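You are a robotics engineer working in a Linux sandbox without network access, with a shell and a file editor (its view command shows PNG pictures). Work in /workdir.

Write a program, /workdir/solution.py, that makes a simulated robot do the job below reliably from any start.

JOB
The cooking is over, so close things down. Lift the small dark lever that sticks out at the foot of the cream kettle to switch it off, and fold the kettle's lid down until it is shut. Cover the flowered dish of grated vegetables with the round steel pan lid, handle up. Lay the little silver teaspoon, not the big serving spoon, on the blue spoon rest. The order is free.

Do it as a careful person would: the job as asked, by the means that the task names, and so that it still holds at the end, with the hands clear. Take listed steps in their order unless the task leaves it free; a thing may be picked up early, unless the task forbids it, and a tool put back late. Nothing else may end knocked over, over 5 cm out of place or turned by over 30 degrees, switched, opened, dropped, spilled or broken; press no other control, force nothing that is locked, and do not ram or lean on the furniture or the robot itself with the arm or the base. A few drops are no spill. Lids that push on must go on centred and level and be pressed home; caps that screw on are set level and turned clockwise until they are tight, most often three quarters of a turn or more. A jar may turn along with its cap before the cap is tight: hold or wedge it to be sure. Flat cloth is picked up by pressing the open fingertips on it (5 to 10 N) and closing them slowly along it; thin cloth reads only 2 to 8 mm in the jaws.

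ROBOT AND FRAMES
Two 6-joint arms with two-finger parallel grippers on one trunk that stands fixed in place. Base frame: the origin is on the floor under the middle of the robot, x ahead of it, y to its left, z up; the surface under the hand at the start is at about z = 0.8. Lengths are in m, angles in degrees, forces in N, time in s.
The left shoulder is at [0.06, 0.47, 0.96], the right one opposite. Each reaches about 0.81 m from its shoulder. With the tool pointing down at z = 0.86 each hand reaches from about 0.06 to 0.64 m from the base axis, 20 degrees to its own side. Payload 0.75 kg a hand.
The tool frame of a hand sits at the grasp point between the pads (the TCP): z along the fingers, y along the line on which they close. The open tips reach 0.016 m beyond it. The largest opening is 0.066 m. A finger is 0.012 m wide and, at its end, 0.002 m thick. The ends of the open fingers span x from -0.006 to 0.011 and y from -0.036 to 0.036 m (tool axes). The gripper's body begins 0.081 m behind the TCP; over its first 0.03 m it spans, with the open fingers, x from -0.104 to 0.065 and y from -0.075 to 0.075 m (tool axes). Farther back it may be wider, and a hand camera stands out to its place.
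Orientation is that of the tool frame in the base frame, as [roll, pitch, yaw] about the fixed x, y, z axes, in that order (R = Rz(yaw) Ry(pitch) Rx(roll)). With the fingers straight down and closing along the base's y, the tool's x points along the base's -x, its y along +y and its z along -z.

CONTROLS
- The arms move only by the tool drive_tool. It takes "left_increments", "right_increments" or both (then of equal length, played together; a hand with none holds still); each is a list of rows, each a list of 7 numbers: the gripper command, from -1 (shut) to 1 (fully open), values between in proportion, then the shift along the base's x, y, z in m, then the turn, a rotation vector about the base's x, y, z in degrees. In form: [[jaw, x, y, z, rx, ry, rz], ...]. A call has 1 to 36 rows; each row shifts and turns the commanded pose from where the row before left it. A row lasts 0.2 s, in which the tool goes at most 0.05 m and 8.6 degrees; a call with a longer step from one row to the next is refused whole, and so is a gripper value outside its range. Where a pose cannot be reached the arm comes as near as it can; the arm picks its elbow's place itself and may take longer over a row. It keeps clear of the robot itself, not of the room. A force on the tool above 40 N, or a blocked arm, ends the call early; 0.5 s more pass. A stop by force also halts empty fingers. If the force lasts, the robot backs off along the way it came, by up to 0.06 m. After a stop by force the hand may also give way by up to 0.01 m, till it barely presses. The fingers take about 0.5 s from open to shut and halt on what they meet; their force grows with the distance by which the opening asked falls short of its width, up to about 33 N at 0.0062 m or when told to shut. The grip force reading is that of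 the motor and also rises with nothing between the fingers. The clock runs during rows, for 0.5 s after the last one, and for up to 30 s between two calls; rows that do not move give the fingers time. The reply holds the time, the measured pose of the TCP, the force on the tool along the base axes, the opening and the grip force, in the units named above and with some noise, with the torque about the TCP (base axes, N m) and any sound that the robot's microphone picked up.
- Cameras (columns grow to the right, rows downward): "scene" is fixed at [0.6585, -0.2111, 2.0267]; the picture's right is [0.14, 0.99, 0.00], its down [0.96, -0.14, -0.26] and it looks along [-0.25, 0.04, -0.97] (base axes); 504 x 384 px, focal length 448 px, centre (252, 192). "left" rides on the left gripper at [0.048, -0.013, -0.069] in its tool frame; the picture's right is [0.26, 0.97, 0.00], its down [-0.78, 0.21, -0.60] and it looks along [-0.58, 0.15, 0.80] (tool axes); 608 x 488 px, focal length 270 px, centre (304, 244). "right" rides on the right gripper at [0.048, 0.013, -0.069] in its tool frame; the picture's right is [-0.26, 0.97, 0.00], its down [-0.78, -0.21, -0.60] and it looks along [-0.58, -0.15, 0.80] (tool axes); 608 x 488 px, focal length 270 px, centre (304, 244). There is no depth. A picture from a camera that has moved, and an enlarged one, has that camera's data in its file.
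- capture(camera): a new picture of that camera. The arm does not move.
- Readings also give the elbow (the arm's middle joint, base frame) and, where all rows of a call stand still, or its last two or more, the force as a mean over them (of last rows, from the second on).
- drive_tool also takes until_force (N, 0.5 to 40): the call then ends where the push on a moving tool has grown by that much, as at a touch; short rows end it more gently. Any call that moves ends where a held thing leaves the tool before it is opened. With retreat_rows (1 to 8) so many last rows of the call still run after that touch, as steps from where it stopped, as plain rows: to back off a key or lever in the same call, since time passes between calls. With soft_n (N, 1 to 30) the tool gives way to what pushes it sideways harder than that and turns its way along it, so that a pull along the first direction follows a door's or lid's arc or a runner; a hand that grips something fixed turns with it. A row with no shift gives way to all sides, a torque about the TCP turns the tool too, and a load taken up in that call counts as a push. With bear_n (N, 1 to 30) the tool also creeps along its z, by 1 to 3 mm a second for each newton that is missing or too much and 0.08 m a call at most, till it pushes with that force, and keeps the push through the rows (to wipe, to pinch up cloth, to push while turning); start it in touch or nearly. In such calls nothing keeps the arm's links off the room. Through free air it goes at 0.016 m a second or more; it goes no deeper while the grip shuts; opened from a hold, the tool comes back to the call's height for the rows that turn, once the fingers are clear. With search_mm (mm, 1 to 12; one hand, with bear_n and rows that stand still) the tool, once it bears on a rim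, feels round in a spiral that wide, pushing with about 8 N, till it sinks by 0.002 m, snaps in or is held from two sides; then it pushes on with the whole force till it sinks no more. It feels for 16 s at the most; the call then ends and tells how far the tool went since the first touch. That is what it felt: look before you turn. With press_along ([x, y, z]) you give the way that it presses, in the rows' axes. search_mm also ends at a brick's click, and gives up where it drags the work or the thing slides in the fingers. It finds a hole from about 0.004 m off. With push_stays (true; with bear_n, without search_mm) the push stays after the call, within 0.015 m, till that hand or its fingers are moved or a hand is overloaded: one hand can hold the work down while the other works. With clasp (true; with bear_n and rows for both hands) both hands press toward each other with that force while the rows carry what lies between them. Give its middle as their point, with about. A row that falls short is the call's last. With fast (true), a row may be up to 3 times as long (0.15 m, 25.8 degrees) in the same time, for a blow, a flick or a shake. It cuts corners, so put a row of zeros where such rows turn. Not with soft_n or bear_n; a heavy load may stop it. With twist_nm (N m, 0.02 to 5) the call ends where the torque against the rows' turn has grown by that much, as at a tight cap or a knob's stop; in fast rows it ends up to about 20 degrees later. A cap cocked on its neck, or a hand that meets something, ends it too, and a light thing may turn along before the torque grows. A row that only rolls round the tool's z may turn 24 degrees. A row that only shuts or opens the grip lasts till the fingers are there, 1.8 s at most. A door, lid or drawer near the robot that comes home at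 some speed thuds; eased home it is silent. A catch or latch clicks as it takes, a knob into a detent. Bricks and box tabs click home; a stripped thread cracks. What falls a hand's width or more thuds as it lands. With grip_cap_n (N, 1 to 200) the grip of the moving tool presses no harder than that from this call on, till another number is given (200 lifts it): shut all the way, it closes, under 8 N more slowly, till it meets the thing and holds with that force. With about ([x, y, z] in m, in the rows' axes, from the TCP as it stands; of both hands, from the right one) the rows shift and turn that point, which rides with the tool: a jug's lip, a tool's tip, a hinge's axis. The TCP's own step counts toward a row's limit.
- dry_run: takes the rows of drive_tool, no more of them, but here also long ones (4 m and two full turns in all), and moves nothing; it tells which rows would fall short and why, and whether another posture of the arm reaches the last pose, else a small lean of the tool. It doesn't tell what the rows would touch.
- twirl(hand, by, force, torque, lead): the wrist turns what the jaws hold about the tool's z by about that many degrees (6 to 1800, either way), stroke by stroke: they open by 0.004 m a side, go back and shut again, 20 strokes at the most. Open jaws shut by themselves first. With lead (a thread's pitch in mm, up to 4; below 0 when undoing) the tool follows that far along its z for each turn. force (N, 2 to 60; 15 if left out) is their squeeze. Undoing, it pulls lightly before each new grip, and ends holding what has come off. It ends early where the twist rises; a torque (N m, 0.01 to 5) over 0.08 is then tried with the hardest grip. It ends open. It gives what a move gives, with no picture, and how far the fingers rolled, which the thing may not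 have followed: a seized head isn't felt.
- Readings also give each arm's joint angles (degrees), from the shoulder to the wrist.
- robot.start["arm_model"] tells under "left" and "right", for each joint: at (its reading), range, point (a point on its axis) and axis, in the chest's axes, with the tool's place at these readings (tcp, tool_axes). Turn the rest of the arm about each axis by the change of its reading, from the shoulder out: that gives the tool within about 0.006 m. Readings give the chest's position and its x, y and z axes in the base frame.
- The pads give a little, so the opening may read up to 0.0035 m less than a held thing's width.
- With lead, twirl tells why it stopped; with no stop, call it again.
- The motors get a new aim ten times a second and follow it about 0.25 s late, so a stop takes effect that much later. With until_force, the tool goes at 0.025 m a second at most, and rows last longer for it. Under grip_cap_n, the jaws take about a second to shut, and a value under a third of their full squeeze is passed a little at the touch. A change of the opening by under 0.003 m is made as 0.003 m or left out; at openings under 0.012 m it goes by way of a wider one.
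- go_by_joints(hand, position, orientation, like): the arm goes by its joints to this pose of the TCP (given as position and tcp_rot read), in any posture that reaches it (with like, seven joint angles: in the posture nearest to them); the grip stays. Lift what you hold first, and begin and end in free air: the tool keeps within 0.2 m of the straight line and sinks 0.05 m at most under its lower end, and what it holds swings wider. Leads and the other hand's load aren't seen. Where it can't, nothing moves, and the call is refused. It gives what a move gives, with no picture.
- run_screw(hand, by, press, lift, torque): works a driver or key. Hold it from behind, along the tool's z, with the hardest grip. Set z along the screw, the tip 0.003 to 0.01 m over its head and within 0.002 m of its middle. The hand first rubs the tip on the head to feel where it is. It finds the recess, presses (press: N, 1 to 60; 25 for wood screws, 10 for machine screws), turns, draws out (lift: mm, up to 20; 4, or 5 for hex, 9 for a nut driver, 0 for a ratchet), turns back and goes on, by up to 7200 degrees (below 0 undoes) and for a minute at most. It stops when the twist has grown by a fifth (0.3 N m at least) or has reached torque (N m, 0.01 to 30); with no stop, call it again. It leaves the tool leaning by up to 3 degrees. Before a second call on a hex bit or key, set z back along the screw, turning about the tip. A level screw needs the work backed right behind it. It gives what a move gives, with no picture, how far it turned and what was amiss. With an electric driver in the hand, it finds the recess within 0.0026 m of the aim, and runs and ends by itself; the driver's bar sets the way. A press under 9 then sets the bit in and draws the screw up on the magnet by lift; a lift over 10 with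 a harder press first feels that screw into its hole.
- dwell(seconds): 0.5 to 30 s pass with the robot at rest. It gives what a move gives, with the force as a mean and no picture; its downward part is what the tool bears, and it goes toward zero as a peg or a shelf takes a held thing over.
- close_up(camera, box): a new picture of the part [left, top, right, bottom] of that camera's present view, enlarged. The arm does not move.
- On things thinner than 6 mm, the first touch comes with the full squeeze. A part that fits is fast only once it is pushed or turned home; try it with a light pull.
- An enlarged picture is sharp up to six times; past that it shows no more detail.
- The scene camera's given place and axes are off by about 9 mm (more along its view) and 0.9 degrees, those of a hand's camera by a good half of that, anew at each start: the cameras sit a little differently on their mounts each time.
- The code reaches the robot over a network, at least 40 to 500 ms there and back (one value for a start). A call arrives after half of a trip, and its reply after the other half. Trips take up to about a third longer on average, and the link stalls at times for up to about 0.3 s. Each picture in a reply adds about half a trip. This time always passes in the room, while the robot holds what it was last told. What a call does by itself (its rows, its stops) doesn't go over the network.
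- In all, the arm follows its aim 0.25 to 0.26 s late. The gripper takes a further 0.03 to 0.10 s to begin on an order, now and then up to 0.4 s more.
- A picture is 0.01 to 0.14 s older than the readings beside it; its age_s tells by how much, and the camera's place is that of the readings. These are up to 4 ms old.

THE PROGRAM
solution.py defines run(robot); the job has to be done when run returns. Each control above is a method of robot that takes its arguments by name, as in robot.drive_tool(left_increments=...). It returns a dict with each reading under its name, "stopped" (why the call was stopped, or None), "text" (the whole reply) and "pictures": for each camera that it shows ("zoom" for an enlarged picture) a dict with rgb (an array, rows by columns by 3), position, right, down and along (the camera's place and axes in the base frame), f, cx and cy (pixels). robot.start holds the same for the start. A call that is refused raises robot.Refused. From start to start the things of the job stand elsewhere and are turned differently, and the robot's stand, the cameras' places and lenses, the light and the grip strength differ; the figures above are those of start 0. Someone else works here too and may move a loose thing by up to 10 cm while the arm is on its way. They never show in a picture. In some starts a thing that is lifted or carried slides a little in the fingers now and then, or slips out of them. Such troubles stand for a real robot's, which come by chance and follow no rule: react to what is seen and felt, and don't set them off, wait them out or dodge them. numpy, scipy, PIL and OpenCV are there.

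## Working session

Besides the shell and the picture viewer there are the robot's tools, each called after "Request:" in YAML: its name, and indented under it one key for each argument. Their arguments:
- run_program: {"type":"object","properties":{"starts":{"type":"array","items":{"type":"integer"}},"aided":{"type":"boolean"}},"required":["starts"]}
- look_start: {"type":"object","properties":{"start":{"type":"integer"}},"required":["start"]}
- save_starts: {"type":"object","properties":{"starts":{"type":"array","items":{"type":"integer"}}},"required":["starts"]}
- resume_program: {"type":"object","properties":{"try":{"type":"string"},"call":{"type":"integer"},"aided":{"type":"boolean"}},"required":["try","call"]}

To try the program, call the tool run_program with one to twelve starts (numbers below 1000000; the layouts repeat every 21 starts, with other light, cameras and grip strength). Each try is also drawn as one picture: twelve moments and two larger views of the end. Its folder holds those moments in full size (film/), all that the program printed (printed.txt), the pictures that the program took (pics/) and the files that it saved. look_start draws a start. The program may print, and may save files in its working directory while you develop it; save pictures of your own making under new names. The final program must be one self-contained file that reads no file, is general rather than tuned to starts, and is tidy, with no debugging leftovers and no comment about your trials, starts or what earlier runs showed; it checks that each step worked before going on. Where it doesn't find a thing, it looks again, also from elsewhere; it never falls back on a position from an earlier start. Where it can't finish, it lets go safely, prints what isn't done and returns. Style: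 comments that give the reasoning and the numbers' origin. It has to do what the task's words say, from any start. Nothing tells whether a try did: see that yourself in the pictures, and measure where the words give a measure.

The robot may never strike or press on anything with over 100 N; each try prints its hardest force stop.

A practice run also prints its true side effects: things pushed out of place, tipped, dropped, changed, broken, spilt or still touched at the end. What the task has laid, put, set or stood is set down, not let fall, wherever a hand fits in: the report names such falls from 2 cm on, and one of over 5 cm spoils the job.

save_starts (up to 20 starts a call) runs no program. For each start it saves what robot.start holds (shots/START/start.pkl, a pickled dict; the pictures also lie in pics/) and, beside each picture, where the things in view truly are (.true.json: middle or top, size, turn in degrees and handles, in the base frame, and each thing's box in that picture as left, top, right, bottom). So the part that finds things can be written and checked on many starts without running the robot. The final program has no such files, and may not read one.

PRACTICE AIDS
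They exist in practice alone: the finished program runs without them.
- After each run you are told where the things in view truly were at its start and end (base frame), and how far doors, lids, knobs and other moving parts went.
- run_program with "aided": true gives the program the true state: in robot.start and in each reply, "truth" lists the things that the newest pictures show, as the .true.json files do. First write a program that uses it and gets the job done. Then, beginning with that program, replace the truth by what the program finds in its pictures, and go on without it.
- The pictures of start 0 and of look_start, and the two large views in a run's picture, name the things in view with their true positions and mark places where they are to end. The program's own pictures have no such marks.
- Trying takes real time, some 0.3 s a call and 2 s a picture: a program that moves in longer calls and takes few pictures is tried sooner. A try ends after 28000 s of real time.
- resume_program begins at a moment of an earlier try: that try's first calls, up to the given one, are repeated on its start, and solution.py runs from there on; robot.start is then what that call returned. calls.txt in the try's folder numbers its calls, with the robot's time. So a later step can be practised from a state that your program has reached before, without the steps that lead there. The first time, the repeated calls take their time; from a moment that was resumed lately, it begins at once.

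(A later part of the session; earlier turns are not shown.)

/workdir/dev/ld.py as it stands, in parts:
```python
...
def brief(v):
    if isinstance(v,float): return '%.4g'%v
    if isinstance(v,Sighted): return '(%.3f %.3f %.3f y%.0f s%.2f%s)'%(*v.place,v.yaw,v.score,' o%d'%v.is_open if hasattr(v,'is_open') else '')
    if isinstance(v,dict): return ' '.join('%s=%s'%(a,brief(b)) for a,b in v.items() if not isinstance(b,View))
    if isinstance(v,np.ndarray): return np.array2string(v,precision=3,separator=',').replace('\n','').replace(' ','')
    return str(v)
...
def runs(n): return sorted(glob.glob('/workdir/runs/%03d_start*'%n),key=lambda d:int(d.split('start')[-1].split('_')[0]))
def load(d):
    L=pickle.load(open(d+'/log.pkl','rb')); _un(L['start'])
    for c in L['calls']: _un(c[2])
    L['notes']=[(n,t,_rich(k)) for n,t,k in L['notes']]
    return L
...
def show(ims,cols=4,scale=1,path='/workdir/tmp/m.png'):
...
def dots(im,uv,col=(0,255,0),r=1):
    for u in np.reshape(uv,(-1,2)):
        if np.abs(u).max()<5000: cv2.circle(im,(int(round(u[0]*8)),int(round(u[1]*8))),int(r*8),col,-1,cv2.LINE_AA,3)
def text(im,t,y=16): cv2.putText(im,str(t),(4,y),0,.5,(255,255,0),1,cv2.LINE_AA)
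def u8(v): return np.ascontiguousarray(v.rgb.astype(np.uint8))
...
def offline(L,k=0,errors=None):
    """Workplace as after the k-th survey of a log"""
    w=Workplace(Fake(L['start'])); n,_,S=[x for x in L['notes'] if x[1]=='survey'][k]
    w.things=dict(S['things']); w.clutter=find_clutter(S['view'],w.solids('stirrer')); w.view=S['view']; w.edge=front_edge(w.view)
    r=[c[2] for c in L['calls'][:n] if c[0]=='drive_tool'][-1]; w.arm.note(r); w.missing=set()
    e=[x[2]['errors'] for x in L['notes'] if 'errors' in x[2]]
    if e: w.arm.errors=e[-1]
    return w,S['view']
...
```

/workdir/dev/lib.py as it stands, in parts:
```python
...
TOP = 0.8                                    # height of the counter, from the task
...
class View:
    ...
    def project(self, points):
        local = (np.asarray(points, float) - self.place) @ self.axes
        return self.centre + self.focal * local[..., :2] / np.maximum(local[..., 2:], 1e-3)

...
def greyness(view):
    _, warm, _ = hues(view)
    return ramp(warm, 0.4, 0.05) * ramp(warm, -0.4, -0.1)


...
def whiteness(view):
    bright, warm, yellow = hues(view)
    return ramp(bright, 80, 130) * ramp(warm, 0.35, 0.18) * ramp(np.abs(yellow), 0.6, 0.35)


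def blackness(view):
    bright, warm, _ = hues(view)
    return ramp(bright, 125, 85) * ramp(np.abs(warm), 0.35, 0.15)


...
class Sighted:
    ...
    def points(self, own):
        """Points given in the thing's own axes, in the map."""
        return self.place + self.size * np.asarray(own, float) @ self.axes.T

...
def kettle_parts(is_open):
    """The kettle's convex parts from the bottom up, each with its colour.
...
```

Request:
run_program:
  starts: [105,106,107,108,109,110,111,112,113,114,115]
  aided: false

```text
start 105: the program ran to its end; ended at 251 s after 131 calls; force stops 0; side effects: none; picture: runs/021_start105/film.png
truly, at the start (base frame, m): kettle switch middle [0.344, -0.025, 0.829], turned to 14.0 degrees (shut 0.0, open 14.0); kettle lid middle [0.441, -0.023, 1.072], turned to 81.7 degrees (shut 0.0, open 82.0); steel pan lid middle [0.66, -0.182, 0.817], turned -90.0 degrees; flowered bowl middle [0.46, -0.2, 0.825], turned -90.0 degrees; teaspoon middle [0.281, -0.203, 0.807], turned -123.0 degrees; spoon rest middle [0.349, -0.418, 0.814], turned -77.0 degrees; place mat middle [0.362, 0.555, 0.803], turned -90.0 degrees; kettle middle [0.44, -0.002, 0.914], turned -90.0 degrees
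truly, at the end (base frame, m): kettle switch middle [0.348, -0.022, 0.838], turned to 0.0 degrees (shut 0.0, open 14.0); kettle lid middle [0.446, 0.029, 1.015], turned to -0.0 degrees (shut 0.0, open 82.0); steel pan lid middle [0.46, -0.2, 0.862], turned -85.0 degrees; flowered bowl middle [0.46, -0.2, 0.825], turned -90.0 degrees; teaspoon middle [0.344, -0.433, 0.817], turned -77.0 degrees; spoon rest middle [0.349, -0.418, 0.814], turned -77.0 degrees; place mat middle [0.362, 0.555, 0.803], turned -90.0 degrees
truly, parts that move: kettle switch turns from 0 (shut) to 14 (open) degrees: 14 at the start, -0 to 14 on the way, 0 at the end; kettle lid turns from 0 (shut) to 82 (open) degrees: 81.7 at the start, -0 to 81.9 on the way, -0 at the end; small plate knob turns from 0 (shut) to -250 (open) degrees: -0 at the start, -0 to -0 on the way, -0 at the end; utensil drawer slides from 0 (shut) to 330 (open) mm: 0 at the start, 0 to 0 on the way, 0 at the end; large plate knob turns from 0 (shut) to -250 (open) degrees: -0 at the start, -0 to -0 on the way, -0 at the end
the teaspoon on the rest: the spoon is no longer where it was
calls 131 pics 65 cpu 71

start 106: the program ran to its end; ended at 201 s after 119 calls; force stops 0; side effects: none; picture: runs/021_start106/film.png
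truly, at the start (base frame, m): kettle switch middle [0.344, 0.075, 0.829], turned to 14.0 degrees (shut 0.0, open 14.0); kettle lid middle [0.441, 0.077, 1.072], turned to 81.7 degrees (shut 0.0, open 82.0); steel pan lid middle [0.66, -0.082, 0.817], turned -90.0 degrees; flowered bowl middle [0.426, -0.12, 0.825], turned 92.0 degrees; teaspoon middle [0.294, -0.045, 0.807], turned -83.0 degrees; spoon rest middle [0.369, -0.384, 0.814], turned 138.0 degrees; place mat middle [0.362, 0.655, 0.803], turned -90.0 degrees; kettle middle [0.44, 0.099, 0.914], turned -90.0 degrees
truly, at the end (base frame, m): kettle switch middle [0.348, 0.075, 0.838], turned to 0.0 degrees (shut 0.0, open 14.0); kettle lid middle [0.445, 0.128, 1.015], turned to -0.0 degrees (shut 0.0, open 82.0); steel pan lid middle [0.427, -0.12, 0.862], turned -68.0 degrees; flowered bowl middle [0.426, -0.12, 0.825], turned 92.0 degrees; teaspoon middle [0.366, -0.372, 0.817], turned 138.0 degrees; spoon rest middle [0.369, -0.384, 0.814], turned 138.0 degrees; place mat middle [0.362, 0.655, 0.803], turned -90.0 degrees
truly, parts that move: kettle switch turns from 0 (shut) to 14 (open) degrees: 14 at the start, -0 to 14 on the way, 0 at the end; kettle lid turns from 0 (shut) to 82 (open) degrees: 81.7 at the start, -0 to 81.9 on the way, -0 at the end; small plate knob turns from 0 (shut) to -250 (open) degrees: -0 at the start, -0 to -0 on the way, -0 at the end; utensil drawer slides from 0 (shut) to 330 (open) mm: 0 at the start, 0 to 0 on the way, 0 at the end; large plate knob turns from 0 (shut) to -250 (open) degrees: -0 at the start, -0 to -0 on the way, -0 at the end
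calls 119 pics 57 cpu 65

start 107: the program ran to its end; ended at 208 s after 134 calls; force stops 0; side effects: none; picture: runs/021_start107/film.png
truly, at the start (base frame, m): kettle switch middle [0.344, 0.075, 0.829], turned to 14.0 degrees (shut 0.0, open 14.0); kettle lid middle [0.441, 0.077, 1.072], turned to 81.7 degrees (shut 0.0, open 82.0); steel pan lid middle [0.66, -0.082, 0.817], turned -90.0 degrees; flowered bowl middle [0.46, -0.1, 0.825], turned -90.0 degrees; teaspoon middle [0.299, -0.051, 0.807], turned 111.0 degrees; spoon rest middle [0.39, -0.357, 0.814], turned -77.0 degrees; place mat middle [0.362, 0.655, 0.803], turned -90.0 degrees
truly, at the end (base frame, m): kettle switch middle [0.346, 0.077, 0.838], turned to 0.0 degrees (shut 0.0, open 14.0); kettle lid middle [0.444, 0.128, 1.015], turned to -0.0 degrees (shut 0.0, open 82.0); steel pan lid middle [0.458, -0.1, 0.862], turned -66.0 degrees; flowered bowl middle [0.46, -0.1, 0.825], turned -90.0 degrees; teaspoon middle [0.386, -0.368, 0.817], turned -77.0 degrees; spoon rest middle [0.39, -0.357, 0.814], turned -77.0 degrees; place mat middle [0.362, 0.655, 0.803], turned -90.0 degrees
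truly, parts that move: kettle switch turns from 0 (shut) to 14 (open) degrees: 14 at the start, -0 to 14 on the way, 0 at the end; kettle lid turns from 0 (shut) to 82 (open) degrees: 81.7 at the start, -0 to 81.9 on the way, -0 at the end; small plate knob turns from 0 (shut) to -250 (open) degrees: -0 at the start, -0 to -0 on the way, -0 at the end; utensil drawer slides from 0 (shut) to 330 (open) mm: 0 at the start, 0 to 0 on the way, 0 at the end; large plate knob turns from 0 (shut) to -250 (open) degrees: -0 at the start, -0 to -0 on the way, -0 at the end
calls 134 pics 72 cpu 70

start 108: the program ran to its end; ended at 309 s after 152 calls; force stops 0; side effects: none; picture: runs/021_start108/film.png
truly, at the start (base frame, m): kettle switch middle [0.394, -0.025, 0.829], turned to 14.0 degrees (shut 0.0, open 14.0); kettle lid middle [0.491, -0.023, 1.072], turned to 81.7 degrees (shut 0.0, open 82.0); steel pan lid middle [0.71, -0.182, 0.817], turned -90.0 degrees; flowered bowl middle [0.51, -0.2, 0.825], turned -90.0 degrees; teaspoon middle [0.314, -0.176, 0.807], turned -99.0 degrees; spoon rest middle [0.422, -0.421, 0.814], turned 79.0 degrees; place mat middle [0.412, 0.555, 0.803], turned -90.0 degrees
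truly, at the end (base frame, m): kettle switch middle [0.396, -0.022, 0.838], turned to 0.0 degrees (shut 0.0, open 14.0); kettle lid middle [0.494, 0.029, 1.015], turned to -0.0 degrees (shut 0.0, open 82.0); steel pan lid middle [0.509, -0.201, 0.862], turned -65.0 degrees; flowered bowl middle [0.511, -0.2, 0.825], turned -89.0 degrees; teaspoon middle [0.428, -0.415, 0.817], turned 77.0 degrees; spoon rest middle [0.422, -0.421, 0.814], turned 79.0 degrees; place mat middle [0.412, 0.555, 0.803], turned -90.0 degrees
truly, parts that move: kettle switch turns from 0 (shut) to 14 (open) degrees: 14 at the start, -0 to 14 on the way, 0 at the end; kettle lid turns from 0 (shut) to 82 (open) degrees: 81.7 at the start, -0 to 81.9 on the way, -0 at the end; small plate knob turns from 0 (shut) to -250 (open) degrees: -0 at the start, -0 to -0 on the way, -0 at the end
the teaspoon on the rest: the spoon is no longer where it was
calls 152 pics 83 cpu 80

start 109: the program ran to its end; ended at 191 s after 115 calls; force stops 0; side effects: none; picture: runs/021_start109/film.png
truly, at the start (base frame, m): kettle switch middle [0.344, 0.025, 0.829], turned to 14.0 degrees (shut 0.0, open 14.0); kettle lid middle [0.441, 0.027, 1.072], turned to 81.7 degrees (shut 0.0, open 82.0); steel pan lid middle [0.66, -0.132, 0.817], turned -90.0 degrees; flowered bowl middle [0.46, -0.15, 0.825], turned -90.0 degrees; teaspoon middle [0.25, -0.14, 0.807], turned -102.0 degrees; spoon rest middle [0.388, -0.375, 0.814], turned 78.0 degrees; place mat middle [0.362, 0.605, 0.803], turned -90.0 degrees; kettle middle [0.44, 0.048, 0.914], turned -90.0 degrees
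truly, at the end (base frame, m): kettle switch middle [0.347, 0.026, 0.838], turned to 0.0 degrees (shut 0.0, open 14.0); kettle lid middle [0.444, 0.078, 1.015], turned to -0.0 degrees (shut 0.0, open 82.0); steel pan lid middle [0.46, -0.151, 0.862], turned -83.0 degrees; flowered bowl middle [0.46, -0.15, 0.825], turned -90.0 degrees; teaspoon middle [0.393, -0.372, 0.817], turned 78.0 degrees; spoon rest middle [0.388, -0.375, 0.814], turned 78.0 degrees; place mat middle [0.362, 0.605, 0.803], turned -90.0 degrees
truly, parts that move: kettle switch turns from 0 (shut) to 14 (open) degrees: 14 at the start, -0 to 14 on the way, 0 at the end; kettle lid turns from 0 (shut) to 82 (open) degrees: 81.7 at the start, -0 to 81.9 on the way, -0 at the end; small plate knob turns from 0 (shut) to -250 (open) degrees: -0 at the start, -0 to -0 on the way, -0 at the end
calls 115 pics 57 cpu 60

start 110: the program ran to its end; ended at 268 s after 154 calls; force stops 0; side effects: none; picture: runs/021_start110/film.png
truly, at the start (base frame, m): kettle switch middle [0.344, 0.025, 0.829], turned to 14.0 degrees (shut 0.0, open 14.0); kettle lid middle [0.441, 0.027, 1.072], turned to 81.7 degrees (shut 0.0, open 82.0); steel pan lid middle [0.66, -0.132, 0.817], turned -90.0 degrees; flowered bowl middle [0.46, -0.15, 0.825], turned -90.0 degrees; teaspoon middle [0.247, -0.137, 0.807], turned -82.0 degrees; spoon rest middle [0.33, -0.399, 0.814], turned 122.0 degrees; place mat middle [0.362, 0.605, 0.803], turned -90.0 degrees; kettle middle [0.44, 0.049, 0.914], turned -90.0 degrees
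truly, at the end (base frame, m): kettle switch middle [0.346, 0.027, 0.838], turned to 0.0 degrees (shut 0.0, open 14.0); kettle lid middle [0.444, 0.078, 1.015], turned to -0.0 degrees (shut 0.0, open 82.0); steel pan lid middle [0.459, -0.15, 0.862], turned -64.0 degrees; flowered bowl middle [0.46, -0.15, 0.825], turned -90.0 degrees; teaspoon middle [0.331, -0.388, 0.817], turned 121.0 degrees; spoon rest middle [0.33, -0.399, 0.814], turned 122.0 degrees; place mat middle [0.362, 0.605, 0.803], turned -90.0 degrees
truly, parts that move: kettle switch turns from 0 (shut) to 14 (open) degrees: 14 at the start, 0 to 14 on the way, 0 at the end; kettle lid turns from 0 (shut) to 82 (open) degrees: 81.7 at the start, -0 to 81.9 on the way, -0 at the end; small plate knob turns from 0 (shut) to -250 (open) degrees: -0 at the start, -0 to -0 on the way, -0 at the end
the dish covered: the lid is no longer where it was
the dish covered: the lid is no longer where it was
calls 154 pics 77 cpu 81

start 111: the program ran to its end; ended at 333 s after 164 calls; force stops 0; side effects: none; picture: runs/021_start111/film.png
truly, at the start (base frame, m): kettle switch middle [0.344, 0.025, 0.829], turned to 14.0 degrees (shut 0.0, open 14.0); kettle lid middle [0.441, 0.027, 1.072], turned to 81.7 degrees (shut 0.0, open 82.0); steel pan lid middle [0.66, -0.132, 0.817], turned -90.0 degrees; flowered bowl middle [0.46, -0.15, 0.825], turned -90.0 degrees; teaspoon middle [0.275, -0.126, 0.807], turned 63.0 degrees; spoon rest middle [0.329, -0.426, 0.814], turned 70.0 degrees; kettle middle [0.44, 0.049, 0.914], turned -90.0 degrees; place mat middle [0.362, 0.605, 0.803], turned -90.0 degrees
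truly, at the end (base frame, m): kettle switch middle [0.349, 0.028, 0.838], turned to 0.0 degrees (shut 0.0, open 14.0); kettle lid middle [0.446, 0.08, 1.015], turned to -0.0 degrees (shut 0.0, open 82.0); steel pan lid middle [0.459, -0.15, 0.862], turned -64.0 degrees; flowered bowl middle [0.46, -0.15, 0.825], turned -90.0 degrees; teaspoon middle [0.337, -0.419, 0.818], turned 69.0 degrees; spoon rest middle [0.329, -0.426, 0.814], turned 70.0 degrees; place mat middle [0.362, 0.605, 0.803], turned -90.0 degrees
truly, parts that move: kettle switch turns from 0 (shut) to 14 (open) degrees: 14 at the start, -0 to 14 on the way, 0 at the end; kettle lid turns from 0 (shut) to 82 (open) degrees: 81.7 at the start, -0 to 81.9 on the way, -0 at the end; small plate knob turns from 0 (shut) to -250 (open) degrees: -0 at the start, -0 to -0 on the way, -0 at the end
the kettle switched off: the hand finds no room
the kettle's lid shut: the hand finds no room
the kettle's lid shut: the hand finds no room
the kettle's lid shut: the hand finds no room
the kettle's lid shut: the hand finds no room
the kettle's lid shut: the hand finds no room
calls 164 pics 82 cpu 112

start 112: the program ran to its end; ended at 219 s after 114 calls; force stops 0; side effects: none; picture: runs/021_start112/film.png
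truly, at the start (base frame, m): kettle switch middle [0.344, 0.025, 0.829], turned to 14.0 degrees (shut 0.0, open 14.0); kettle lid middle [0.441, 0.027, 1.072], turned to 81.7 degrees (shut 0.0, open 82.0); steel pan lid middle [0.66, -0.132, 0.817], turned -90.0 degrees; flowered bowl middle [0.46, -0.15, 0.825], turned -90.0 degrees; teaspoon middle [0.322, -0.102, 0.807], turned 70.0 degrees; spoon rest middle [0.352, -0.365, 0.814], turned 51.0 degrees; place mat middle [0.362, 0.605, 0.803], turned -90.0 degrees; kettle middle [0.44, 0.049, 0.914], turned -90.0 degrees
truly, at the end (base frame, m): kettle switch middle [0.346, 0.026, 0.838], turned to 0.0 degrees (shut 0.0, open 14.0); kettle lid middle [0.444, 0.078, 1.015], turned to -0.0 degrees (shut 0.0, open 82.0); steel pan lid middle [0.46, -0.15, 0.862], turned -66.0 degrees; flowered bowl middle [0.46, -0.15, 0.825], turned -90.0 degrees; teaspoon middle [0.361, -0.362, 0.817], turned 51.0 degrees; spoon rest middle [0.352, -0.365, 0.814], turned 51.0 degrees; place mat middle [0.362, 0.605, 0.803], turned -90.0 degrees
truly, parts that move: kettle switch turns from 0 (shut) to 14 (open) degrees: 14 at the start, -0 to 14 on the way, 0 at the end; kettle lid turns from 0 (shut) to 82 (open) degrees: 81.7 at the start, -0 to 81.9 on the way, -0 at the end; small plate knob turns from 0 (shut) to -250 (open) degrees: -0 at the start, -0 to -0 on the way, -0 at the end
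calls 114 pics 57 cpu 62

start 113: the program ran to its end; ended at 217 s after 113 calls; force stops 0; side effects: none; picture: runs/021_start113/film.png
truly, at the start (base frame, m): kettle switch middle [0.344, 0.025, 0.829], turned to 14.0 degrees (shut 0.0, open 14.0); kettle lid middle [0.441, 0.027, 1.072], turned to 81.7 degrees (shut 0.0, open 82.0); steel pan lid middle [0.66, -0.132, 0.817], turned -90.0 degrees; flowered bowl middle [0.46, -0.15, 0.825], turned -90.0 degrees; teaspoon middle [0.307, -0.111, 0.807], turned -122.0 degrees; spoon rest middle [0.358, -0.349, 0.814], turned -8.0 degrees; kettle middle [0.44, 0.048, 0.914], turned -90.0 degrees; place mat middle [0.362, 0.605, 0.803], turned -90.0 degrees
truly, at the end (base frame, m): kettle switch middle [0.345, 0.027, 0.838], turned to 0.0 degrees (shut 0.0, open 14.0); kettle lid middle [0.443, 0.078, 1.015], turned to -0.0 degrees (shut 0.0, open 82.0); steel pan lid middle [0.459, -0.152, 0.862], turned -84.0 degrees; flowered bowl middle [0.46, -0.15, 0.825], turned -90.0 degrees; teaspoon middle [0.362, -0.355, 0.817], turned -8.0 degrees; spoon rest middle [0.358, -0.349, 0.814], turned -8.0 degrees; place mat middle [0.362, 0.605, 0.803], turned -90.0 degrees
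truly, parts that move: kettle switch turns from 0 (shut) to 14 (open) degrees: 14 at the start, -0 to 14 on the way, 0 at the end; kettle lid turns from 0 (shut) to 82 (open) degrees: 81.7 at the start, -0 to 81.9 on the way, -0 at the end; small plate knob turns from 0 (shut) to -250 (open) degrees: -0 at the start, -0 to -0 on the way, -0 at the end
calls 113 pics 55 cpu 60

start 114: the program ran to its end; ended at 200 s after 129 calls; force stops 0; side effects: none; picture: runs/021_start114/film.png
truly, at the start (base frame, m): kettle switch middle [0.344, 0.075, 0.829], turned to 14.0 degrees (shut 0.0, open 14.0); kettle lid middle [0.441, 0.077, 1.072], turned to 81.7 degrees (shut 0.0, open 82.0); steel pan lid middle [0.66, -0.082, 0.817], turned -90.0 degrees; flowered bowl middle [0.46, -0.1, 0.825], turned -90.0 degrees; teaspoon middle [0.246, -0.001, 0.807], turned 95.0 degrees; spoon rest middle [0.351, -0.258, 0.814], turned 177.0 degrees; place mat middle [0.362, 0.655, 0.803], turned -90.0 degrees
truly, at the end (base frame, m): kettle switch middle [0.347, 0.076, 0.838], turned to 0.0 degrees (shut 0.0, open 14.0); kettle lid middle [0.444, 0.128, 1.015], turned to -0.0 degrees (shut 0.0, open 82.0); steel pan lid middle [0.459, -0.1, 0.862], turned -64.0 degrees; flowered bowl middle [0.46, -0.1, 0.825], turned -90.0 degrees; teaspoon middle [0.339, -0.252, 0.818], turned 177.0 degrees; spoon rest middle [0.351, -0.258, 0.814], turned 177.0 degrees; place mat middle [0.362, 0.655, 0.803], turned -90.0 degrees
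truly, parts that move: kettle switch turns from 0 (shut) to 14 (open) degrees: 14 at the start, 0 to 14 on the way, 0 at the end; kettle lid turns from 0 (shut) to 82 (open) degrees: 81.7 at the start, -0 to 81.8 on the way, -0 at the end; small plate knob turns from 0 (shut) to -250 (open) degrees: -0 at the start, -0 to -0 on the way, -0 at the end; utensil drawer slides from 0 (shut) to 330 (open) mm: 0 at the start, 0 to 0 on the way, 0 at the end
calls 129 pics 72 cpu 66

start 115: the program ran to its end; ended at 236 s after 111 calls; force stops 0; side effects: none; picture: runs/021_start115/film.png
truly, at the start (base frame, m): kettle switch middle [0.344, -0.025, 0.829], turned to 14.0 degrees (shut 0.0, open 14.0); kettle lid middle [0.441, -0.023, 1.072], turned to 81.7 degrees (shut 0.0, open 82.0); steel pan lid middle [0.66, -0.182, 0.817], turned -90.0 degrees; flowered bowl middle [0.46, -0.2, 0.825], turned -90.0 degrees; teaspoon middle [0.281, -0.242, 0.807], turned 142.0 degrees; spoon rest middle [0.335, -0.409, 0.814], turned -171.0 degrees; place mat middle [0.362, 0.555, 0.803], turned -90.0 degrees; kettle middle [0.44, -0.001, 0.914], turned -90.0 degrees
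truly, at the end (base frame, m): kettle switch middle [0.345, -0.023, 0.838], turned to 0.0 degrees (shut 0.0, open 14.0); kettle lid middle [0.443, 0.028, 1.015], turned to -0.0 degrees (shut 0.0, open 82.0); steel pan lid middle [0.459, -0.199, 0.862], turned -86.0 degrees; flowered bowl middle [0.46, -0.2, 0.825], turned -90.0 degrees; teaspoon middle [0.323, -0.403, 0.817], turned -172.0 degrees; spoon rest middle [0.335, -0.409, 0.814], turned -171.0 degrees; place mat middle [0.362, 0.555, 0.803], turned -90.0 degrees
truly, parts that move: kettle switch turns from 0 (shut) to 14 (open) degrees: 14 at the start, 0 to 14 on the way, 0 at the end; kettle lid turns from 0 (shut) to 82 (open) degrees: 81.7 at the start, -0 to 81.9 on the way, -0 at the end; small plate knob turns from 0 (shut) to -250 (open) degrees: -0 at the start, -0 to -0 on the way, -0 at the end; large plate knob turns from 0 (shut) to -250 (open) degrees: -0 at the start, -0 to -0 on the way, -0 at the end
calls 111 pics 57 cpu 60
```

```bash
cd /workdir; cat dev/ld.py; cat > tmp/b1.py <<'EOF'
import sys; sys.path.insert(0,'dev')
from ld import *
L=load('runs/021_start111')
for k,tag,d in L['notes']:
    if tag=='survey': print(k,tag,{n:(np.round(t['place'],3).tolist(),round(t['yaw']),round(float(t['score']),2)) for n,t in d['things'].items() if n in('stirrer','kettle')},d['missing'])
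    elif tag in('step','trouble','room','plan'): print(k,tag,{a:b for a,b in d.items() if a not in('spoon','seat')})
EOF
python3 tmp/b1.py
```

```text
import pickle,cv2,glob,sys,time,numpy as np
sys.path.insert(0,'/workdir/dev')
from lib import *
import lib; lib.mark=lambda *a,**k:None
np.set_printoptions(precision=4,suppress=True,linewidth=200)
def _un(r):
    for p in (r.get('pictures') or {}).values():
        if p['rgb'].ndim<3: p['rgb']=cv2.imdecode(p['rgb'],1)
    return r
def _rich(v):
    if not isinstance(v,dict): return v
    if '_view' in v: return asview(v|{'rgb':cv2.imdecode(v['rgb'],1),'free':cv2.imdecode(v['free'],0)})
    if '_sighted' in v: s=Sighted([0,0,0]); s.__dict__.update(v); 'open_by' in v and setattr(s,'is_open',v['open_by']>0); return s
    return {a:_rich(b) for a,b in v.items()}
def brief(v):
    if isinstance(v,float): return '%.4g'%v
    if isinstance(v,Sighted): return '(%.3f %.3f %.3f y%.0f s%.2f%s)'%(*v.place,v.yaw,v.score,' o%d'%v.is_open if hasattr(v,'is_open') else '')
    if isinstance(v,dict): return ' '.join('%s=%s'%(a,brief(b)) for a,b in v.items() if not isinstance(b,View))
    if isinstance(v,np.ndarray): return np.array2string(v,precision=3,separator=',').replace('\n','').replace(' ','')
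    return str(v)
def notes(L,*tags):
    for n,t,k in L['notes']:
        if not tags or t in tags: print(n,t,brief(k))
def runs(n): return sorted(glob.glob('/workdir/runs/%03d_start*'%n),key=lambda d:int(d.split('start')[-1].split('_')[0]))
def load(d):
    L=pickle.load(open(d+'/log.pkl','rb')); _un(L['start'])
    for c in L['calls']: _un(c[2])
    L['notes']=[(n,t,_rich(k)) for n,t,k in L['notes']]
    return L
def pic(r): return list(r['pictures'].values())[0]
def show(ims,cols=4,scale=1,path='/workdir/tmp/m.png'):
    out=[]
    for im in ims:
        im=np.asarray(im,np.float32)
        if im.ndim==2: im=np.dstack([im]*3)
        out.append(cv2.resize(np.clip(im,0,255).astype(np.uint8),None,fx=scale,fy=scale,interpolation=cv2.INTER_AREA if scale<1 else cv2.INTER_CUBIC))
    h=max(i.shape[0] for i in out); w=max(i.shape[1] for i in out)
    W=np.zeros((h*((len(out)+cols-1)//cols),w*cols,3),np.uint8)
    for k,i in enumerate(out): W[h*(k//cols):h*(k//cols)+i.shape[0],w*(k%cols):w*(k%cols)+i.shape[1]]=i
    cv2.imwrite(path,W[...,::-1])
def dots(im,uv,col=(0,255,0),r=1):
    for u in np.reshape(uv,(-1,2)):
        if np.abs(u).max()<5000: cv2.circle(im,(int(round(u[0]*8)),int(round(u[1]*8))),int(r*8),col,-1,cv2.LINE_AA,3)
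def text(im,t,y=16): cv2.putText(im,str(t),(4,y),0,.5,(255,255,0),1,cv2.LINE_AA)
def u8(v): return np.ascontiguousarray(v.rgb.astype(np.uint8))
def asview(d):
    v=View.__new__(View); v.__dict__.update(d); v.rgb=v.rgb.astype(np.float32); v.free=v.free.astype(np.float32); return v
def data(d):
    L=pickle.load(open(d+'/log.pkl','rb')); D={'dir':d,'L':L}
    for n,tag,k in L['notes']:
        if tag=='survey': D['survey']=asview(k['view'])
        if tag=='zoom': D['z '+k['name']]=asview(k['view'])
        if tag=='look': D[k['name']]=asview(k['view']); D['n '+k['name']]=k
        if tag=='end': D.update(k)
    D['truth0']={t['name']:t for t in L['start']['truth']}
    return D
DS=sorted(glob.glob('/workdir/runs/00[89]_start*'),key=lambda d:int(d.split('start')[-1]))
class Fake:
    def __init__(s,start): s.start=start
def offline(L,k=0,errors=None):
    """Workplace as after the k-th survey of a log"""
    w=Workplace(Fake(L['start'])); n,_,S=[x for x in L['notes'] if x[1]=='survey'][k]
    w.things=dict(S['things']); w.clutter=find_clutter(S['view'],w.solids('stirrer')); w.view=S['view']; w.edge=front_edge(w.view)
    r=[c[2] for c in L['calls'][:n] if c[0]=='drive_tool'][-1]; w.arm.note(r); w.missing=set()
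    e=[x[2]['errors'] for x in L['notes'] if 'errors' in x[2]]
    if e: w.arm.errors=e[-1]
    return w,S['view']
def nearest(w,pose,opening,load=np.zeros((0,3)),but=()):
    P=pose[:3]+np.vstack([hand_solid(opening),load])@hand_axes(pose).T; out={}
    G={'stand':STAND,'clutter':w.clutter}
    for n in w.things:
        if n not in but: G[n]=np.vstack(w.solids(*[m for m in w.things if m!=n]))
    for n,g in G.items():
        d,i=cKDTree(g).query(P); j=d.argmin()
        if d[j]<.04: out[n]=(round(d[j]*1e3),tuple((g[i[j]]).round(3)))
    j=w.arm.route([pose])
    return out,(np.degrees(j[-1]).round().astype(int) if j else None)Traceback (most recent call last):
  File "/workdir/tmp/b1.py", line 5, in <module>
    if tag=='survey': print(k,tag,{n:(np.round(t['place'],3).tolist(),round(t['yaw']),round(float(t['score']),2)) for n,t in d['things'].items() if n in('stirrer','kettle')},d['missing'])
                                               ~^^^^^^^^^
TypeError: 'Sighted' object is not subscriptable
```

View /workdir/runs/021_start111/film.png

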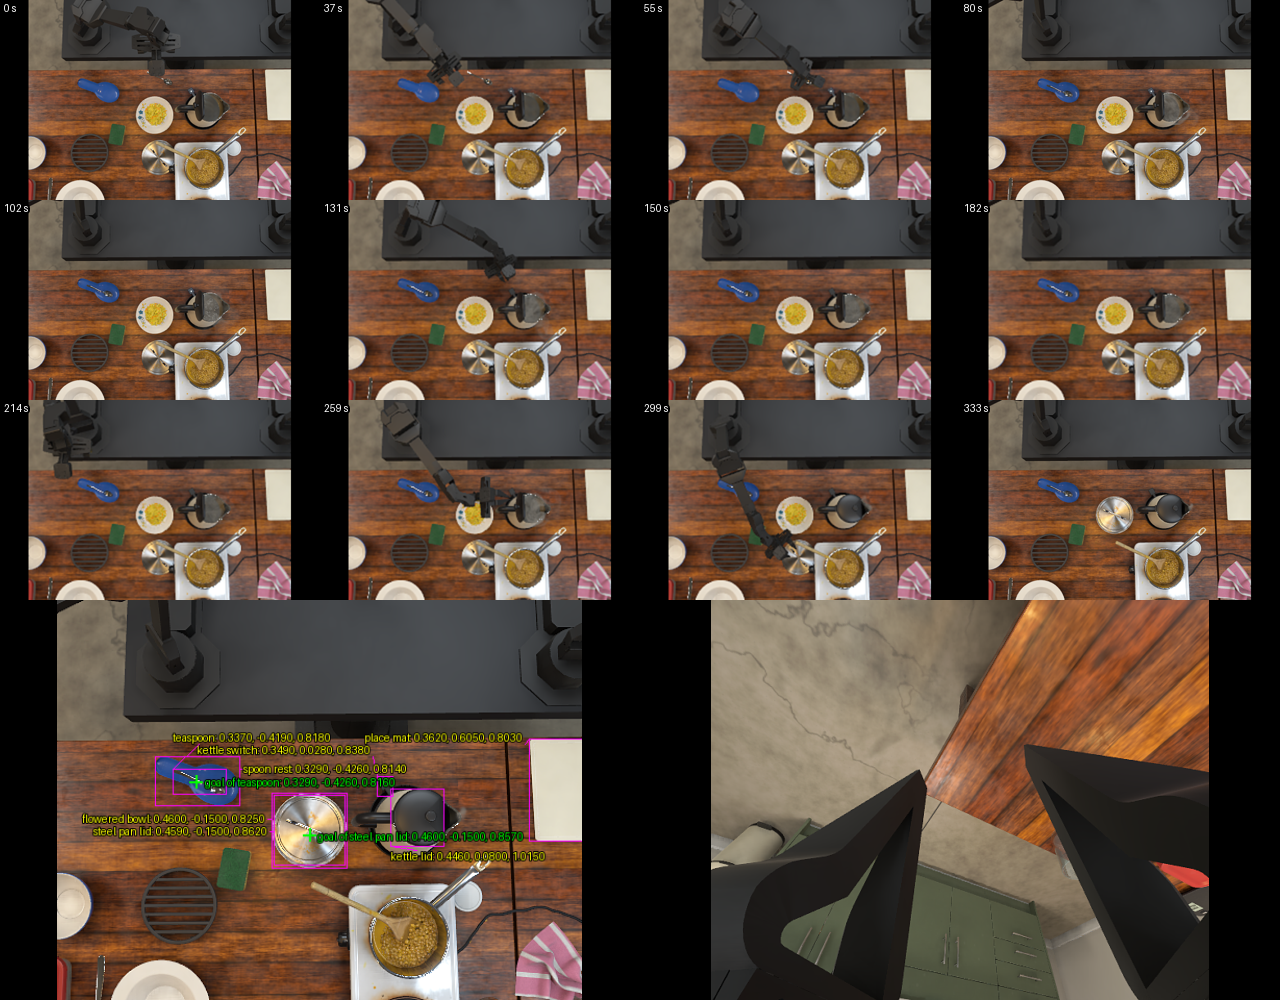

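```bash
cd /workdir; cat > tmp/b1.py <<'EOF'
import sys; sys.path.insert(0,'dev')
from ld import *
L=load('runs/021_start111')
for k,tag,d in L['notes']:
    if tag=='survey': print(k,tag,brief({n:t for n,t in d['things'].items() if n in('stirrer','kettle')}),d['missing'])
    elif tag in('step','trouble','room','plan','under','up','seen','pressed'): print(k,tag,brief({a:b for a,b in d.items() if a not in('spoon','seat')}))
ims=[]
for k in range(len([x for x in L['notes'] if x[1]=='survey'])):
    w,v=offline(L,k); im=u8(v); dots(im,v.project(w.clutter[w.clutter[:,2]<TOP+0.01]),(0,255,0),1); text(im,k); ims.append(im)
show(ims[:8],4,0.4)
EOF
python3 tmp/b1.py
```

```text
6 survey stirrer=(0.613 -0.049 0.800 y64 s0.68) {'kettle'}
6 room room=0.025
8 room room=0.025
10 room room=0.025
12 room room=0.025
15 room room=0.025
17 step aim=the teaspoon on the rest
17 room room=0.01
17 plan grip=[0.003,0.,0.004,0.,0.,0.] across=False
18 room room=0.025
29 room room=0.014
37 room room=0.025
43 survey stirrer=(0.614 -0.046 0.800 y64 s0.68) kettle=(0.142 -0.552 0.800 y61 s0.62 o1) {'kettle'}
44 room room=0.025
46 step aim=the kettle switched off
46 room room=0.008
46 plan yaw=-0.1459 lean=50 lamp=[0.,0.,0.]
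47 trouble t=the hand finds no room
48 room room=0.025
54 survey stirrer=(0.613 -0.049 0.800 y64 s0.67) kettle=(0.425 0.080 0.800 y92 s0.36 o1) set()
54 step aim=the kettle switched off
54 room room=0.008
54 plan yaw=32.11 lean=50 lamp=[0.001,0.002,-0.]
55 room room=0.025
58 seen d=[-0.,0.,-0.001]
62 under tip=[-0.014,0.001,-0.021]
63 up tip=[-0.012,0.,-0.011] heard=None
64 up tip=[-0.011,0.001,-0.008] heard=click
67 room room=0.025
73 survey stirrer=(0.613 -0.049 0.800 y64 s0.68) kettle=(0.425 0.080 0.800 y92 s0.36 o1) {'kettle'}
74 room room=0.025
76 step aim=the kettle's lid shut
76 trouble t=the hand finds no room
77 room room=0.025
83 survey stirrer=(0.613 -0.049 0.800 y64 s0.66) kettle=(0.144 -0.416 0.800 y170 s0.69 o1) {'kettle'}
84 room room=0.025
86 step aim=the kettle's lid shut
86 trouble t=the hand finds no room
87 room room=0.025
93 survey stirrer=(0.613 -0.049 0.800 y64 s0.67) kettle=(0.140 -0.415 0.800 y168 s0.75 o1) {'kettle'}
94 room room=0.025
96 step aim=the kettle's lid shut
96 trouble t=the hand finds no room
97 room room=0.025
103 survey stirrer=(0.614 -0.046 0.800 y64 s0.68) kettle=(0.141 -0.414 0.800 y169 s0.71 o1) {'kettle'}
104 room room=0.025
106 step aim=the kettle's lid shut
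106 trouble t=the hand finds no room
107 room room=0.025
113 survey stirrer=(0.614 -0.046 0.800 y64 s0.68) kettle=(0.141 -0.415 0.800 y169 s0.75 o1) {'kettle'}
114 room room=0.025
116 step aim=the kettle's lid shut
116 trouble t=the hand finds no room
117 room room=0.025
123 survey stirrer=(0.613 -0.048 0.800 y64 s0.68) kettle=(0.431 0.083 0.800 y91 s0.39 o1) set()
123 step aim=the kettle's lid shut
123 room room=0.025
123 plan hand=(0, 70)
124 room room=0.025
127 pressed tip=[-0.001,0.,0.002] heard=click
130 room room=0.025
136 survey stirrer=(0.613 -0.049 0.800 y64 s0.67) kettle=(0.431 0.082 0.800 y91 s0.36 o0) set()
136 step aim=the dish covered
136 room room=0.018
136 room room=0.02
136 plan grip=[0.009,0.002,0.024,51.21,9.03,0.] swing=20 slide=[-0.009,-0.049,0.003]
137 room room=0.025
148 room room=0.014
158 room room=0.025
164 survey stirrer=(0.612 -0.052 0.800 y65 s0.62) kettle=(0.431 0.082 0.800 y91 s0.36 o0) set()
```

```bash
cd /workdir; cat > tmp/b2.py <<'EOF'
import sys; sys.path.insert(0,'dev')
from ld import *
ims=[]
for st in (111,110,105):
    L=load('runs/021_start%d'%st)
    S=[x[2] for x in L['notes'] if x[1]=='survey']
    v=S[0]['view']; K=[s['things']['kettle'] for s in S if 'kettle' in s['things'] and s['things']['kettle'].place[0]>0.3][0]
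    c=np.int32(v.project(K.points([0,0,0.1]))); sl=np.s_[max(c[1]-160,0):c[1]+160,c[0]-190:c[0]+190]
    ims+= [u8(v)[sl], 255*np.dstack([blackness(v),whiteness(v),greyness(v)*0])[sl]]
    im=u8(v)
    for part,col in kettle_parts(True): 
        cv2.polylines(im,[cv2.convexHull(np.int32(v.project(K.points(part))))],True,(0,255,0),1)
    ims.append(im[sl])
show(ims,3,1.1)
for d in runs(21)+runs(20):
    L=load(d); print(d,[brief(x[2]['things'].get('kettle'))[-9:-1] for x in L['notes'] if x[1]=='survey'])
EOF
python3 tmp/b2.py
```

```text
/workdir/runs/021_start105 ['s0.74 o1', 's0.74 o1', 's0.71 o1', 's0.71 o1', 's0.64 o0', 's0.64 o0']
/workdir/runs/021_start106 ['s0.72 o1', 's0.73 o1', 's0.71 o1', 's0.63 o0', 's0.63 o0']
/workdir/runs/021_start107 ['s0.61 o1', 's0.62 o1', 's0.65 o1', 's0.59 o0', 's0.60 o0']
/workdir/runs/021_start108 ['s0.59 o1', 's0.59 o1', 's0.61 o1', 's0.60 o1', 's0.56 o0', 's0.56 o0']
/workdir/runs/021_start109 ['s0.59 o1', 's0.59 o1', 's0.57 o1', 's0.55 o0', 's0.55 o0']
/workdir/runs/021_start110 ['s0.74 o1', 's0.75 o1', 's0.73 o1', 's0.66 o0', 's0.66 o0', 's0.66 o0', 's0.66 o0']
/workdir/runs/021_start111 ['Non', 's0.62 o1', 's0.36 o1', 's0.36 o1', 's0.69 o1', 's0.75 o1', 's0.71 o1', 's0.75 o1', 's0.39 o1', 's0.36 o0', 's0.36 o0']
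/workdir/runs/021_start112 ['s0.69 o1', 's0.70 o1', 's0.70 o1', 's0.65 o0', 's0.65 o0']
/workdir/runs/021_start113 ['s0.71 o1', 's0.74 o1', 's0.71 o1', 's0.66 o0', 's0.66 o0']
/workdir/runs/021_start114 ['s0.62 o1', 's0.63 o1', 's0.62 o1', 's0.59 o0', 's0.59 o0']
/workdir/runs/021_start115 ['s0.73 o1', 's0.74 o1', 's0.73 o1', 's0.66 o0', 's0.66 o0']
/workdir/runs/020_start1 ['s0.63 o1', 's0.65 o1', 's0.62 o1', 's0.58 o0', 's0.58 o0']
/workdir/runs/020_start3 ['s0.78 o1', 's0.78 o1', 's0.79 o1', 's0.79 o1', 's0.69 o0', 's0.69 o0', 's0.69 o0']
/workdir/runs/020_start4 ['s0.78 o1', 's0.79 o1', 's0.75 o1', 's0.66 o0', 's0.66 o0']
/workdir/runs/020_start5 ['s0.73 o1', 's0.76 o1', 's0.72 o1', 's0.64 o0', 's0.64 o0']
/workdir/runs/020_start9 ['s0.56 o1', 's0.57 o1', 's0.57 o1', 's0.53 o0', 's0.54 o0']
/workdir/runs/020_start11 ['s0.59 o1', 's0.60 o1', 's0.61 o1', 's0.57 o0', 's0.58 o0']
/workdir/runs/020_start16 ['s0.69 o1', 's0.73 o1', 's0.71 o1', 's0.63 o0', 's0.63 o0']
/workdir/runs/020_start20 ['s0.71 o1', 's0.72 o1', 's0.72 o1', 's0.64 o0', 's0.64 o0']
```

View /workdir/tmp/m.png

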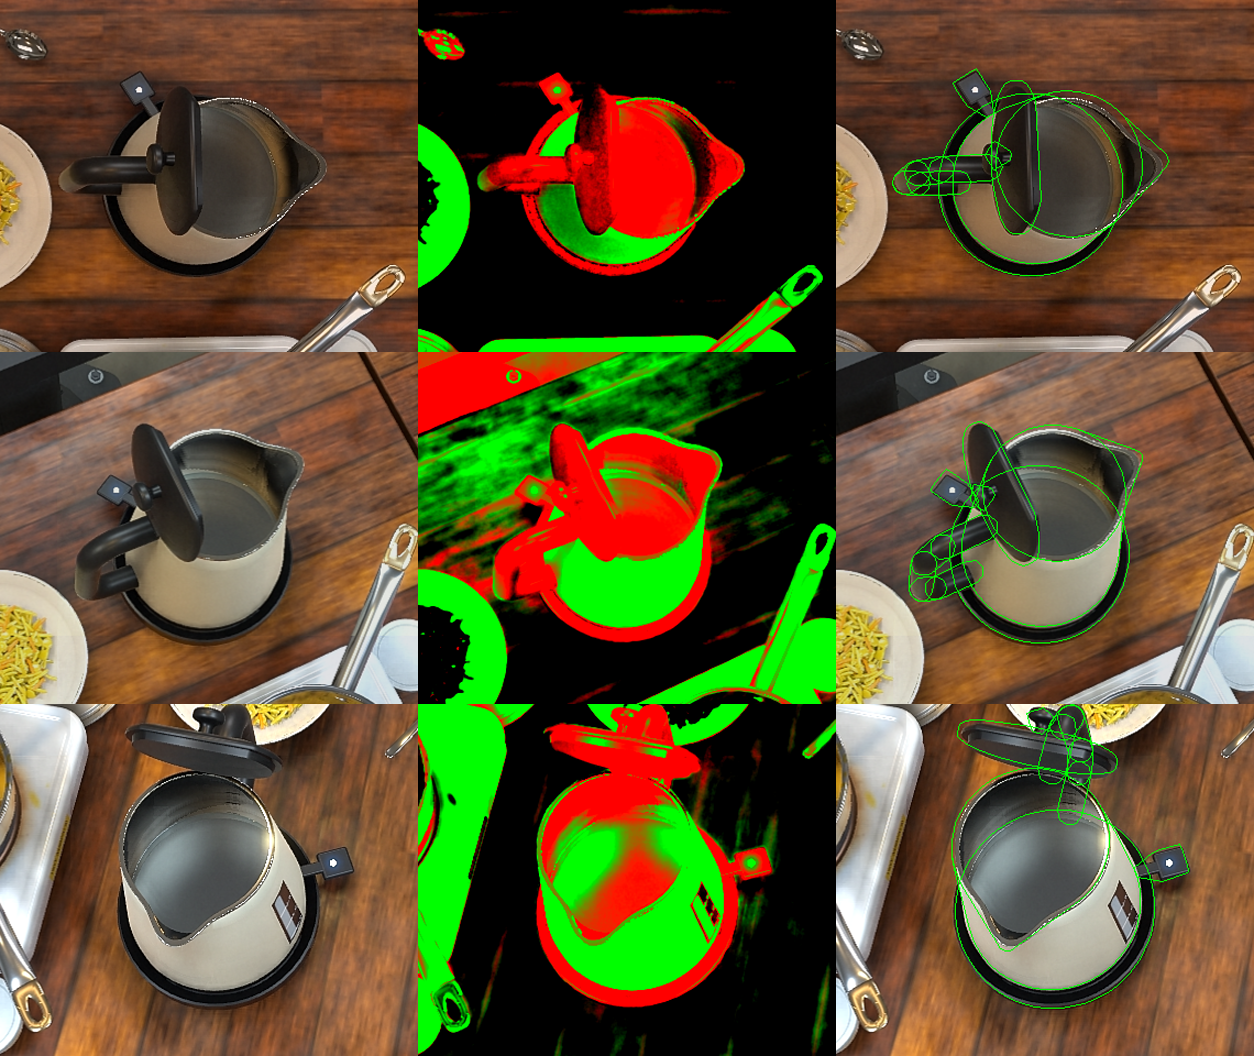

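Request:
save_starts:
  starts: [200,201,202,203,204,205,206,207,208,209,210,211,212,213,214,215,216,217,218,219]

```text
shots/200: start.pkl, pics/000_scene.true.json, pics/000_right.true.json, pics/000_left.true.json
shots/201: start.pkl, pics/000_scene.true.json, pics/000_right.true.json, pics/000_left.true.json
shots/202: start.pkl, pics/000_scene.true.json, pics/000_right.true.json, pics/000_left.true.json
shots/203: start.pkl, pics/000_scene.true.json, pics/000_right.true.json, pics/000_left.true.json
shots/204: start.pkl, pics/000_scene.true.json, pics/000_right.true.json, pics/000_left.true.json
shots/205: start.pkl, pics/000_scene.true.json, pics/000_right.true.json, pics/000_left.true.json
shots/206: start.pkl, pics/000_scene.true.json, pics/000_right.true.json, pics/000_left.true.json
shots/207: start.pkl, pics/000_scene.true.json, pics/000_right.true.json, pics/000_left.true.json
shots/208: start.pkl, pics/000_scene.true.json, pics/000_right.true.json, pics/000_left.true.json
shots/209: start.pkl, pics/000_scene.true.json, pics/000_right.true.json, pics/000_left.true.json
shots/210: start.pkl, pics/000_scene.true.json, pics/000_right.true.json, pics/000_left.true.json
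shots/211: start.pkl, pics/000_scene.true.json, pics/000_right.true.json, pics/000_left.true.json
shots/212: start.pkl, pics/000_scene.true.json, pics/000_right.true.json, pics/000_left.true.json
shots/213: start.pkl, pics/000_scene.true.json, pics/000_right.true.json, pics/000_left.true.json
shots/214: start.pkl, pics/000_scene.true.json, pics/000_right.true.json, pics/000_left.true.json
shots/215: start.pkl, pics/000_scene.true.json, pics/000_right.true.json, pics/000_left.true.json
shots/216: start.pkl, pics/000_scene.true.json, pics/000_right.true.json, pics/000_left.true.json
shots/217: start.pkl, pics/000_scene.true.json, pics/000_right.true.json, pics/000_left.true.json
shots/218: start.pkl, pics/000_scene.true.json, pics/000_right.true.json, pics/000_left.true.json
shots/219: start.pkl, pics/000_scene.true.json, pics/000_right.true.json, pics/000_left.true.json
```

Request:
save_starts:
  starts: [220,221,222,223,224,225,226,227,228,229,230,231,232,233,234,235,236,237,238,239]

```text
shots/220: start.pkl, pics/000_scene.true.json, pics/000_right.true.json, pics/000_left.true.json
shots/221: start.pkl, pics/000_scene.true.json, pics/000_right.true.json, pics/000_left.true.json
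shots/222: start.pkl, pics/000_scene.true.json, pics/000_right.true.json, pics/000_left.true.json
shots/223: start.pkl, pics/000_scene.true.json, pics/000_right.true.json, pics/000_left.true.json
shots/224: start.pkl, pics/000_scene.true.json, pics/000_right.true.json, pics/000_left.true.json
shots/225: start.pkl, pics/000_scene.true.json, pics/000_right.true.json, pics/000_left.true.json
shots/226: start.pkl, pics/000_scene.true.json, pics/000_right.true.json, pics/000_left.true.json
shots/227: start.pkl, pics/000_scene.true.json, pics/000_right.true.json, pics/000_left.true.json
shots/228: start.pkl, pics/000_scene.true.json, pics/000_right.true.json, pics/000_left.true.json
shots/229: start.pkl, pics/000_scene.true.json, pics/000_right.true.json, pics/000_left.true.json
shots/230: start.pkl, pics/000_scene.true.json, pics/000_right.true.json, pics/000_left.true.json
shots/231: start.pkl, pics/000_scene.true.json, pics/000_right.true.json, pics/000_left.true.json
shots/232: start.pkl, pics/000_scene.true.json, pics/000_right.true.json, pics/000_left.true.json
shots/233: start.pkl, pics/000_scene.true.json, pics/000_right.true.json, pics/000_left.true.json
shots/234: start.pkl, pics/000_scene.true.json, pics/000_right.true.json, pics/000_left.true.json
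shots/235: start.pkl, pics/000_scene.true.json, pics/000_right.true.json, pics/000_left.true.json
shots/236: start.pkl, pics/000_scene.true.json, pics/000_right.true.json, pics/000_left.true.json
shots/237: start.pkl, pics/000_scene.true.json, pics/000_right.true.json, pics/000_left.true.json
shots/238: start.pkl, pics/000_scene.true.json, pics/000_right.true.json, pics/000_left.true.json
shots/239: start.pkl, pics/000_scene.true.json, pics/000_right.true.json, pics/000_left.true.json
```

Request:
save_starts:
  starts: [240,241,242,243,244,245,246,247,248,249,250,251,252,253,254,255,256,257,258,259]

```text
shots/240: start.pkl, pics/000_scene.true.json, pics/000_right.true.json, pics/000_left.true.json
shots/241: start.pkl, pics/000_scene.true.json, pics/000_right.true.json, pics/000_left.true.json
shots/242: start.pkl, pics/000_scene.true.json, pics/000_right.true.json, pics/000_left.true.json
shots/243: start.pkl, pics/000_scene.true.json, pics/000_right.true.json, pics/000_left.true.json
shots/244: start.pkl, pics/000_scene.true.json, pics/000_right.true.json, pics/000_left.true.json
shots/245: start.pkl, pics/000_scene.true.json, pics/000_right.true.json, pics/000_left.true.json
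shots/246: start.pkl, pics/000_scene.true.json, pics/000_right.true.json, pics/000_left.true.json
shots/247: start.pkl, pics/000_scene.true.json, pics/000_right.true.json, pics/000_left.true.json
shots/248: start.pkl, pics/000_scene.true.json, pics/000_right.true.json, pics/000_left.true.json
shots/249: start.pkl, pics/000_scene.true.json, pics/000_right.true.json, pics/000_left.true.json
shots/250: start.pkl, pics/000_scene.true.json, pics/000_right.true.json, pics/000_left.true.json
shots/251: start.pkl, pics/000_scene.true.json, pics/000_right.true.json, pics/000_left.true.json
shots/252: start.pkl, pics/000_scene.true.json, pics/000_right.true.json, pics/000_left.true.json
shots/253: start.pkl, pics/000_scene.true.json, pics/000_right.true.json, pics/000_left.true.json
shots/254: start.pkl, pics/000_scene.true.json, pics/000_right.true.json, pics/000_left.true.json
shots/255: start.pkl, pics/000_scene.true.json, pics/000_right.true.json, pics/000_left.true.json
shots/256: start.pkl, pics/000_scene.true.json, pics/000_right.true.json, pics/000_left.true.json
shots/257: start.pkl, pics/000_scene.true.json, pics/000_right.true.json, pics/000_left.true.json
shots/258: start.pkl, pics/000_scene.true.json, pics/000_right.true.json, pics/000_left.true.json
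shots/259: start.pkl, pics/000_scene.true.json, pics/000_right.true.json, pics/000_left.true.json
```

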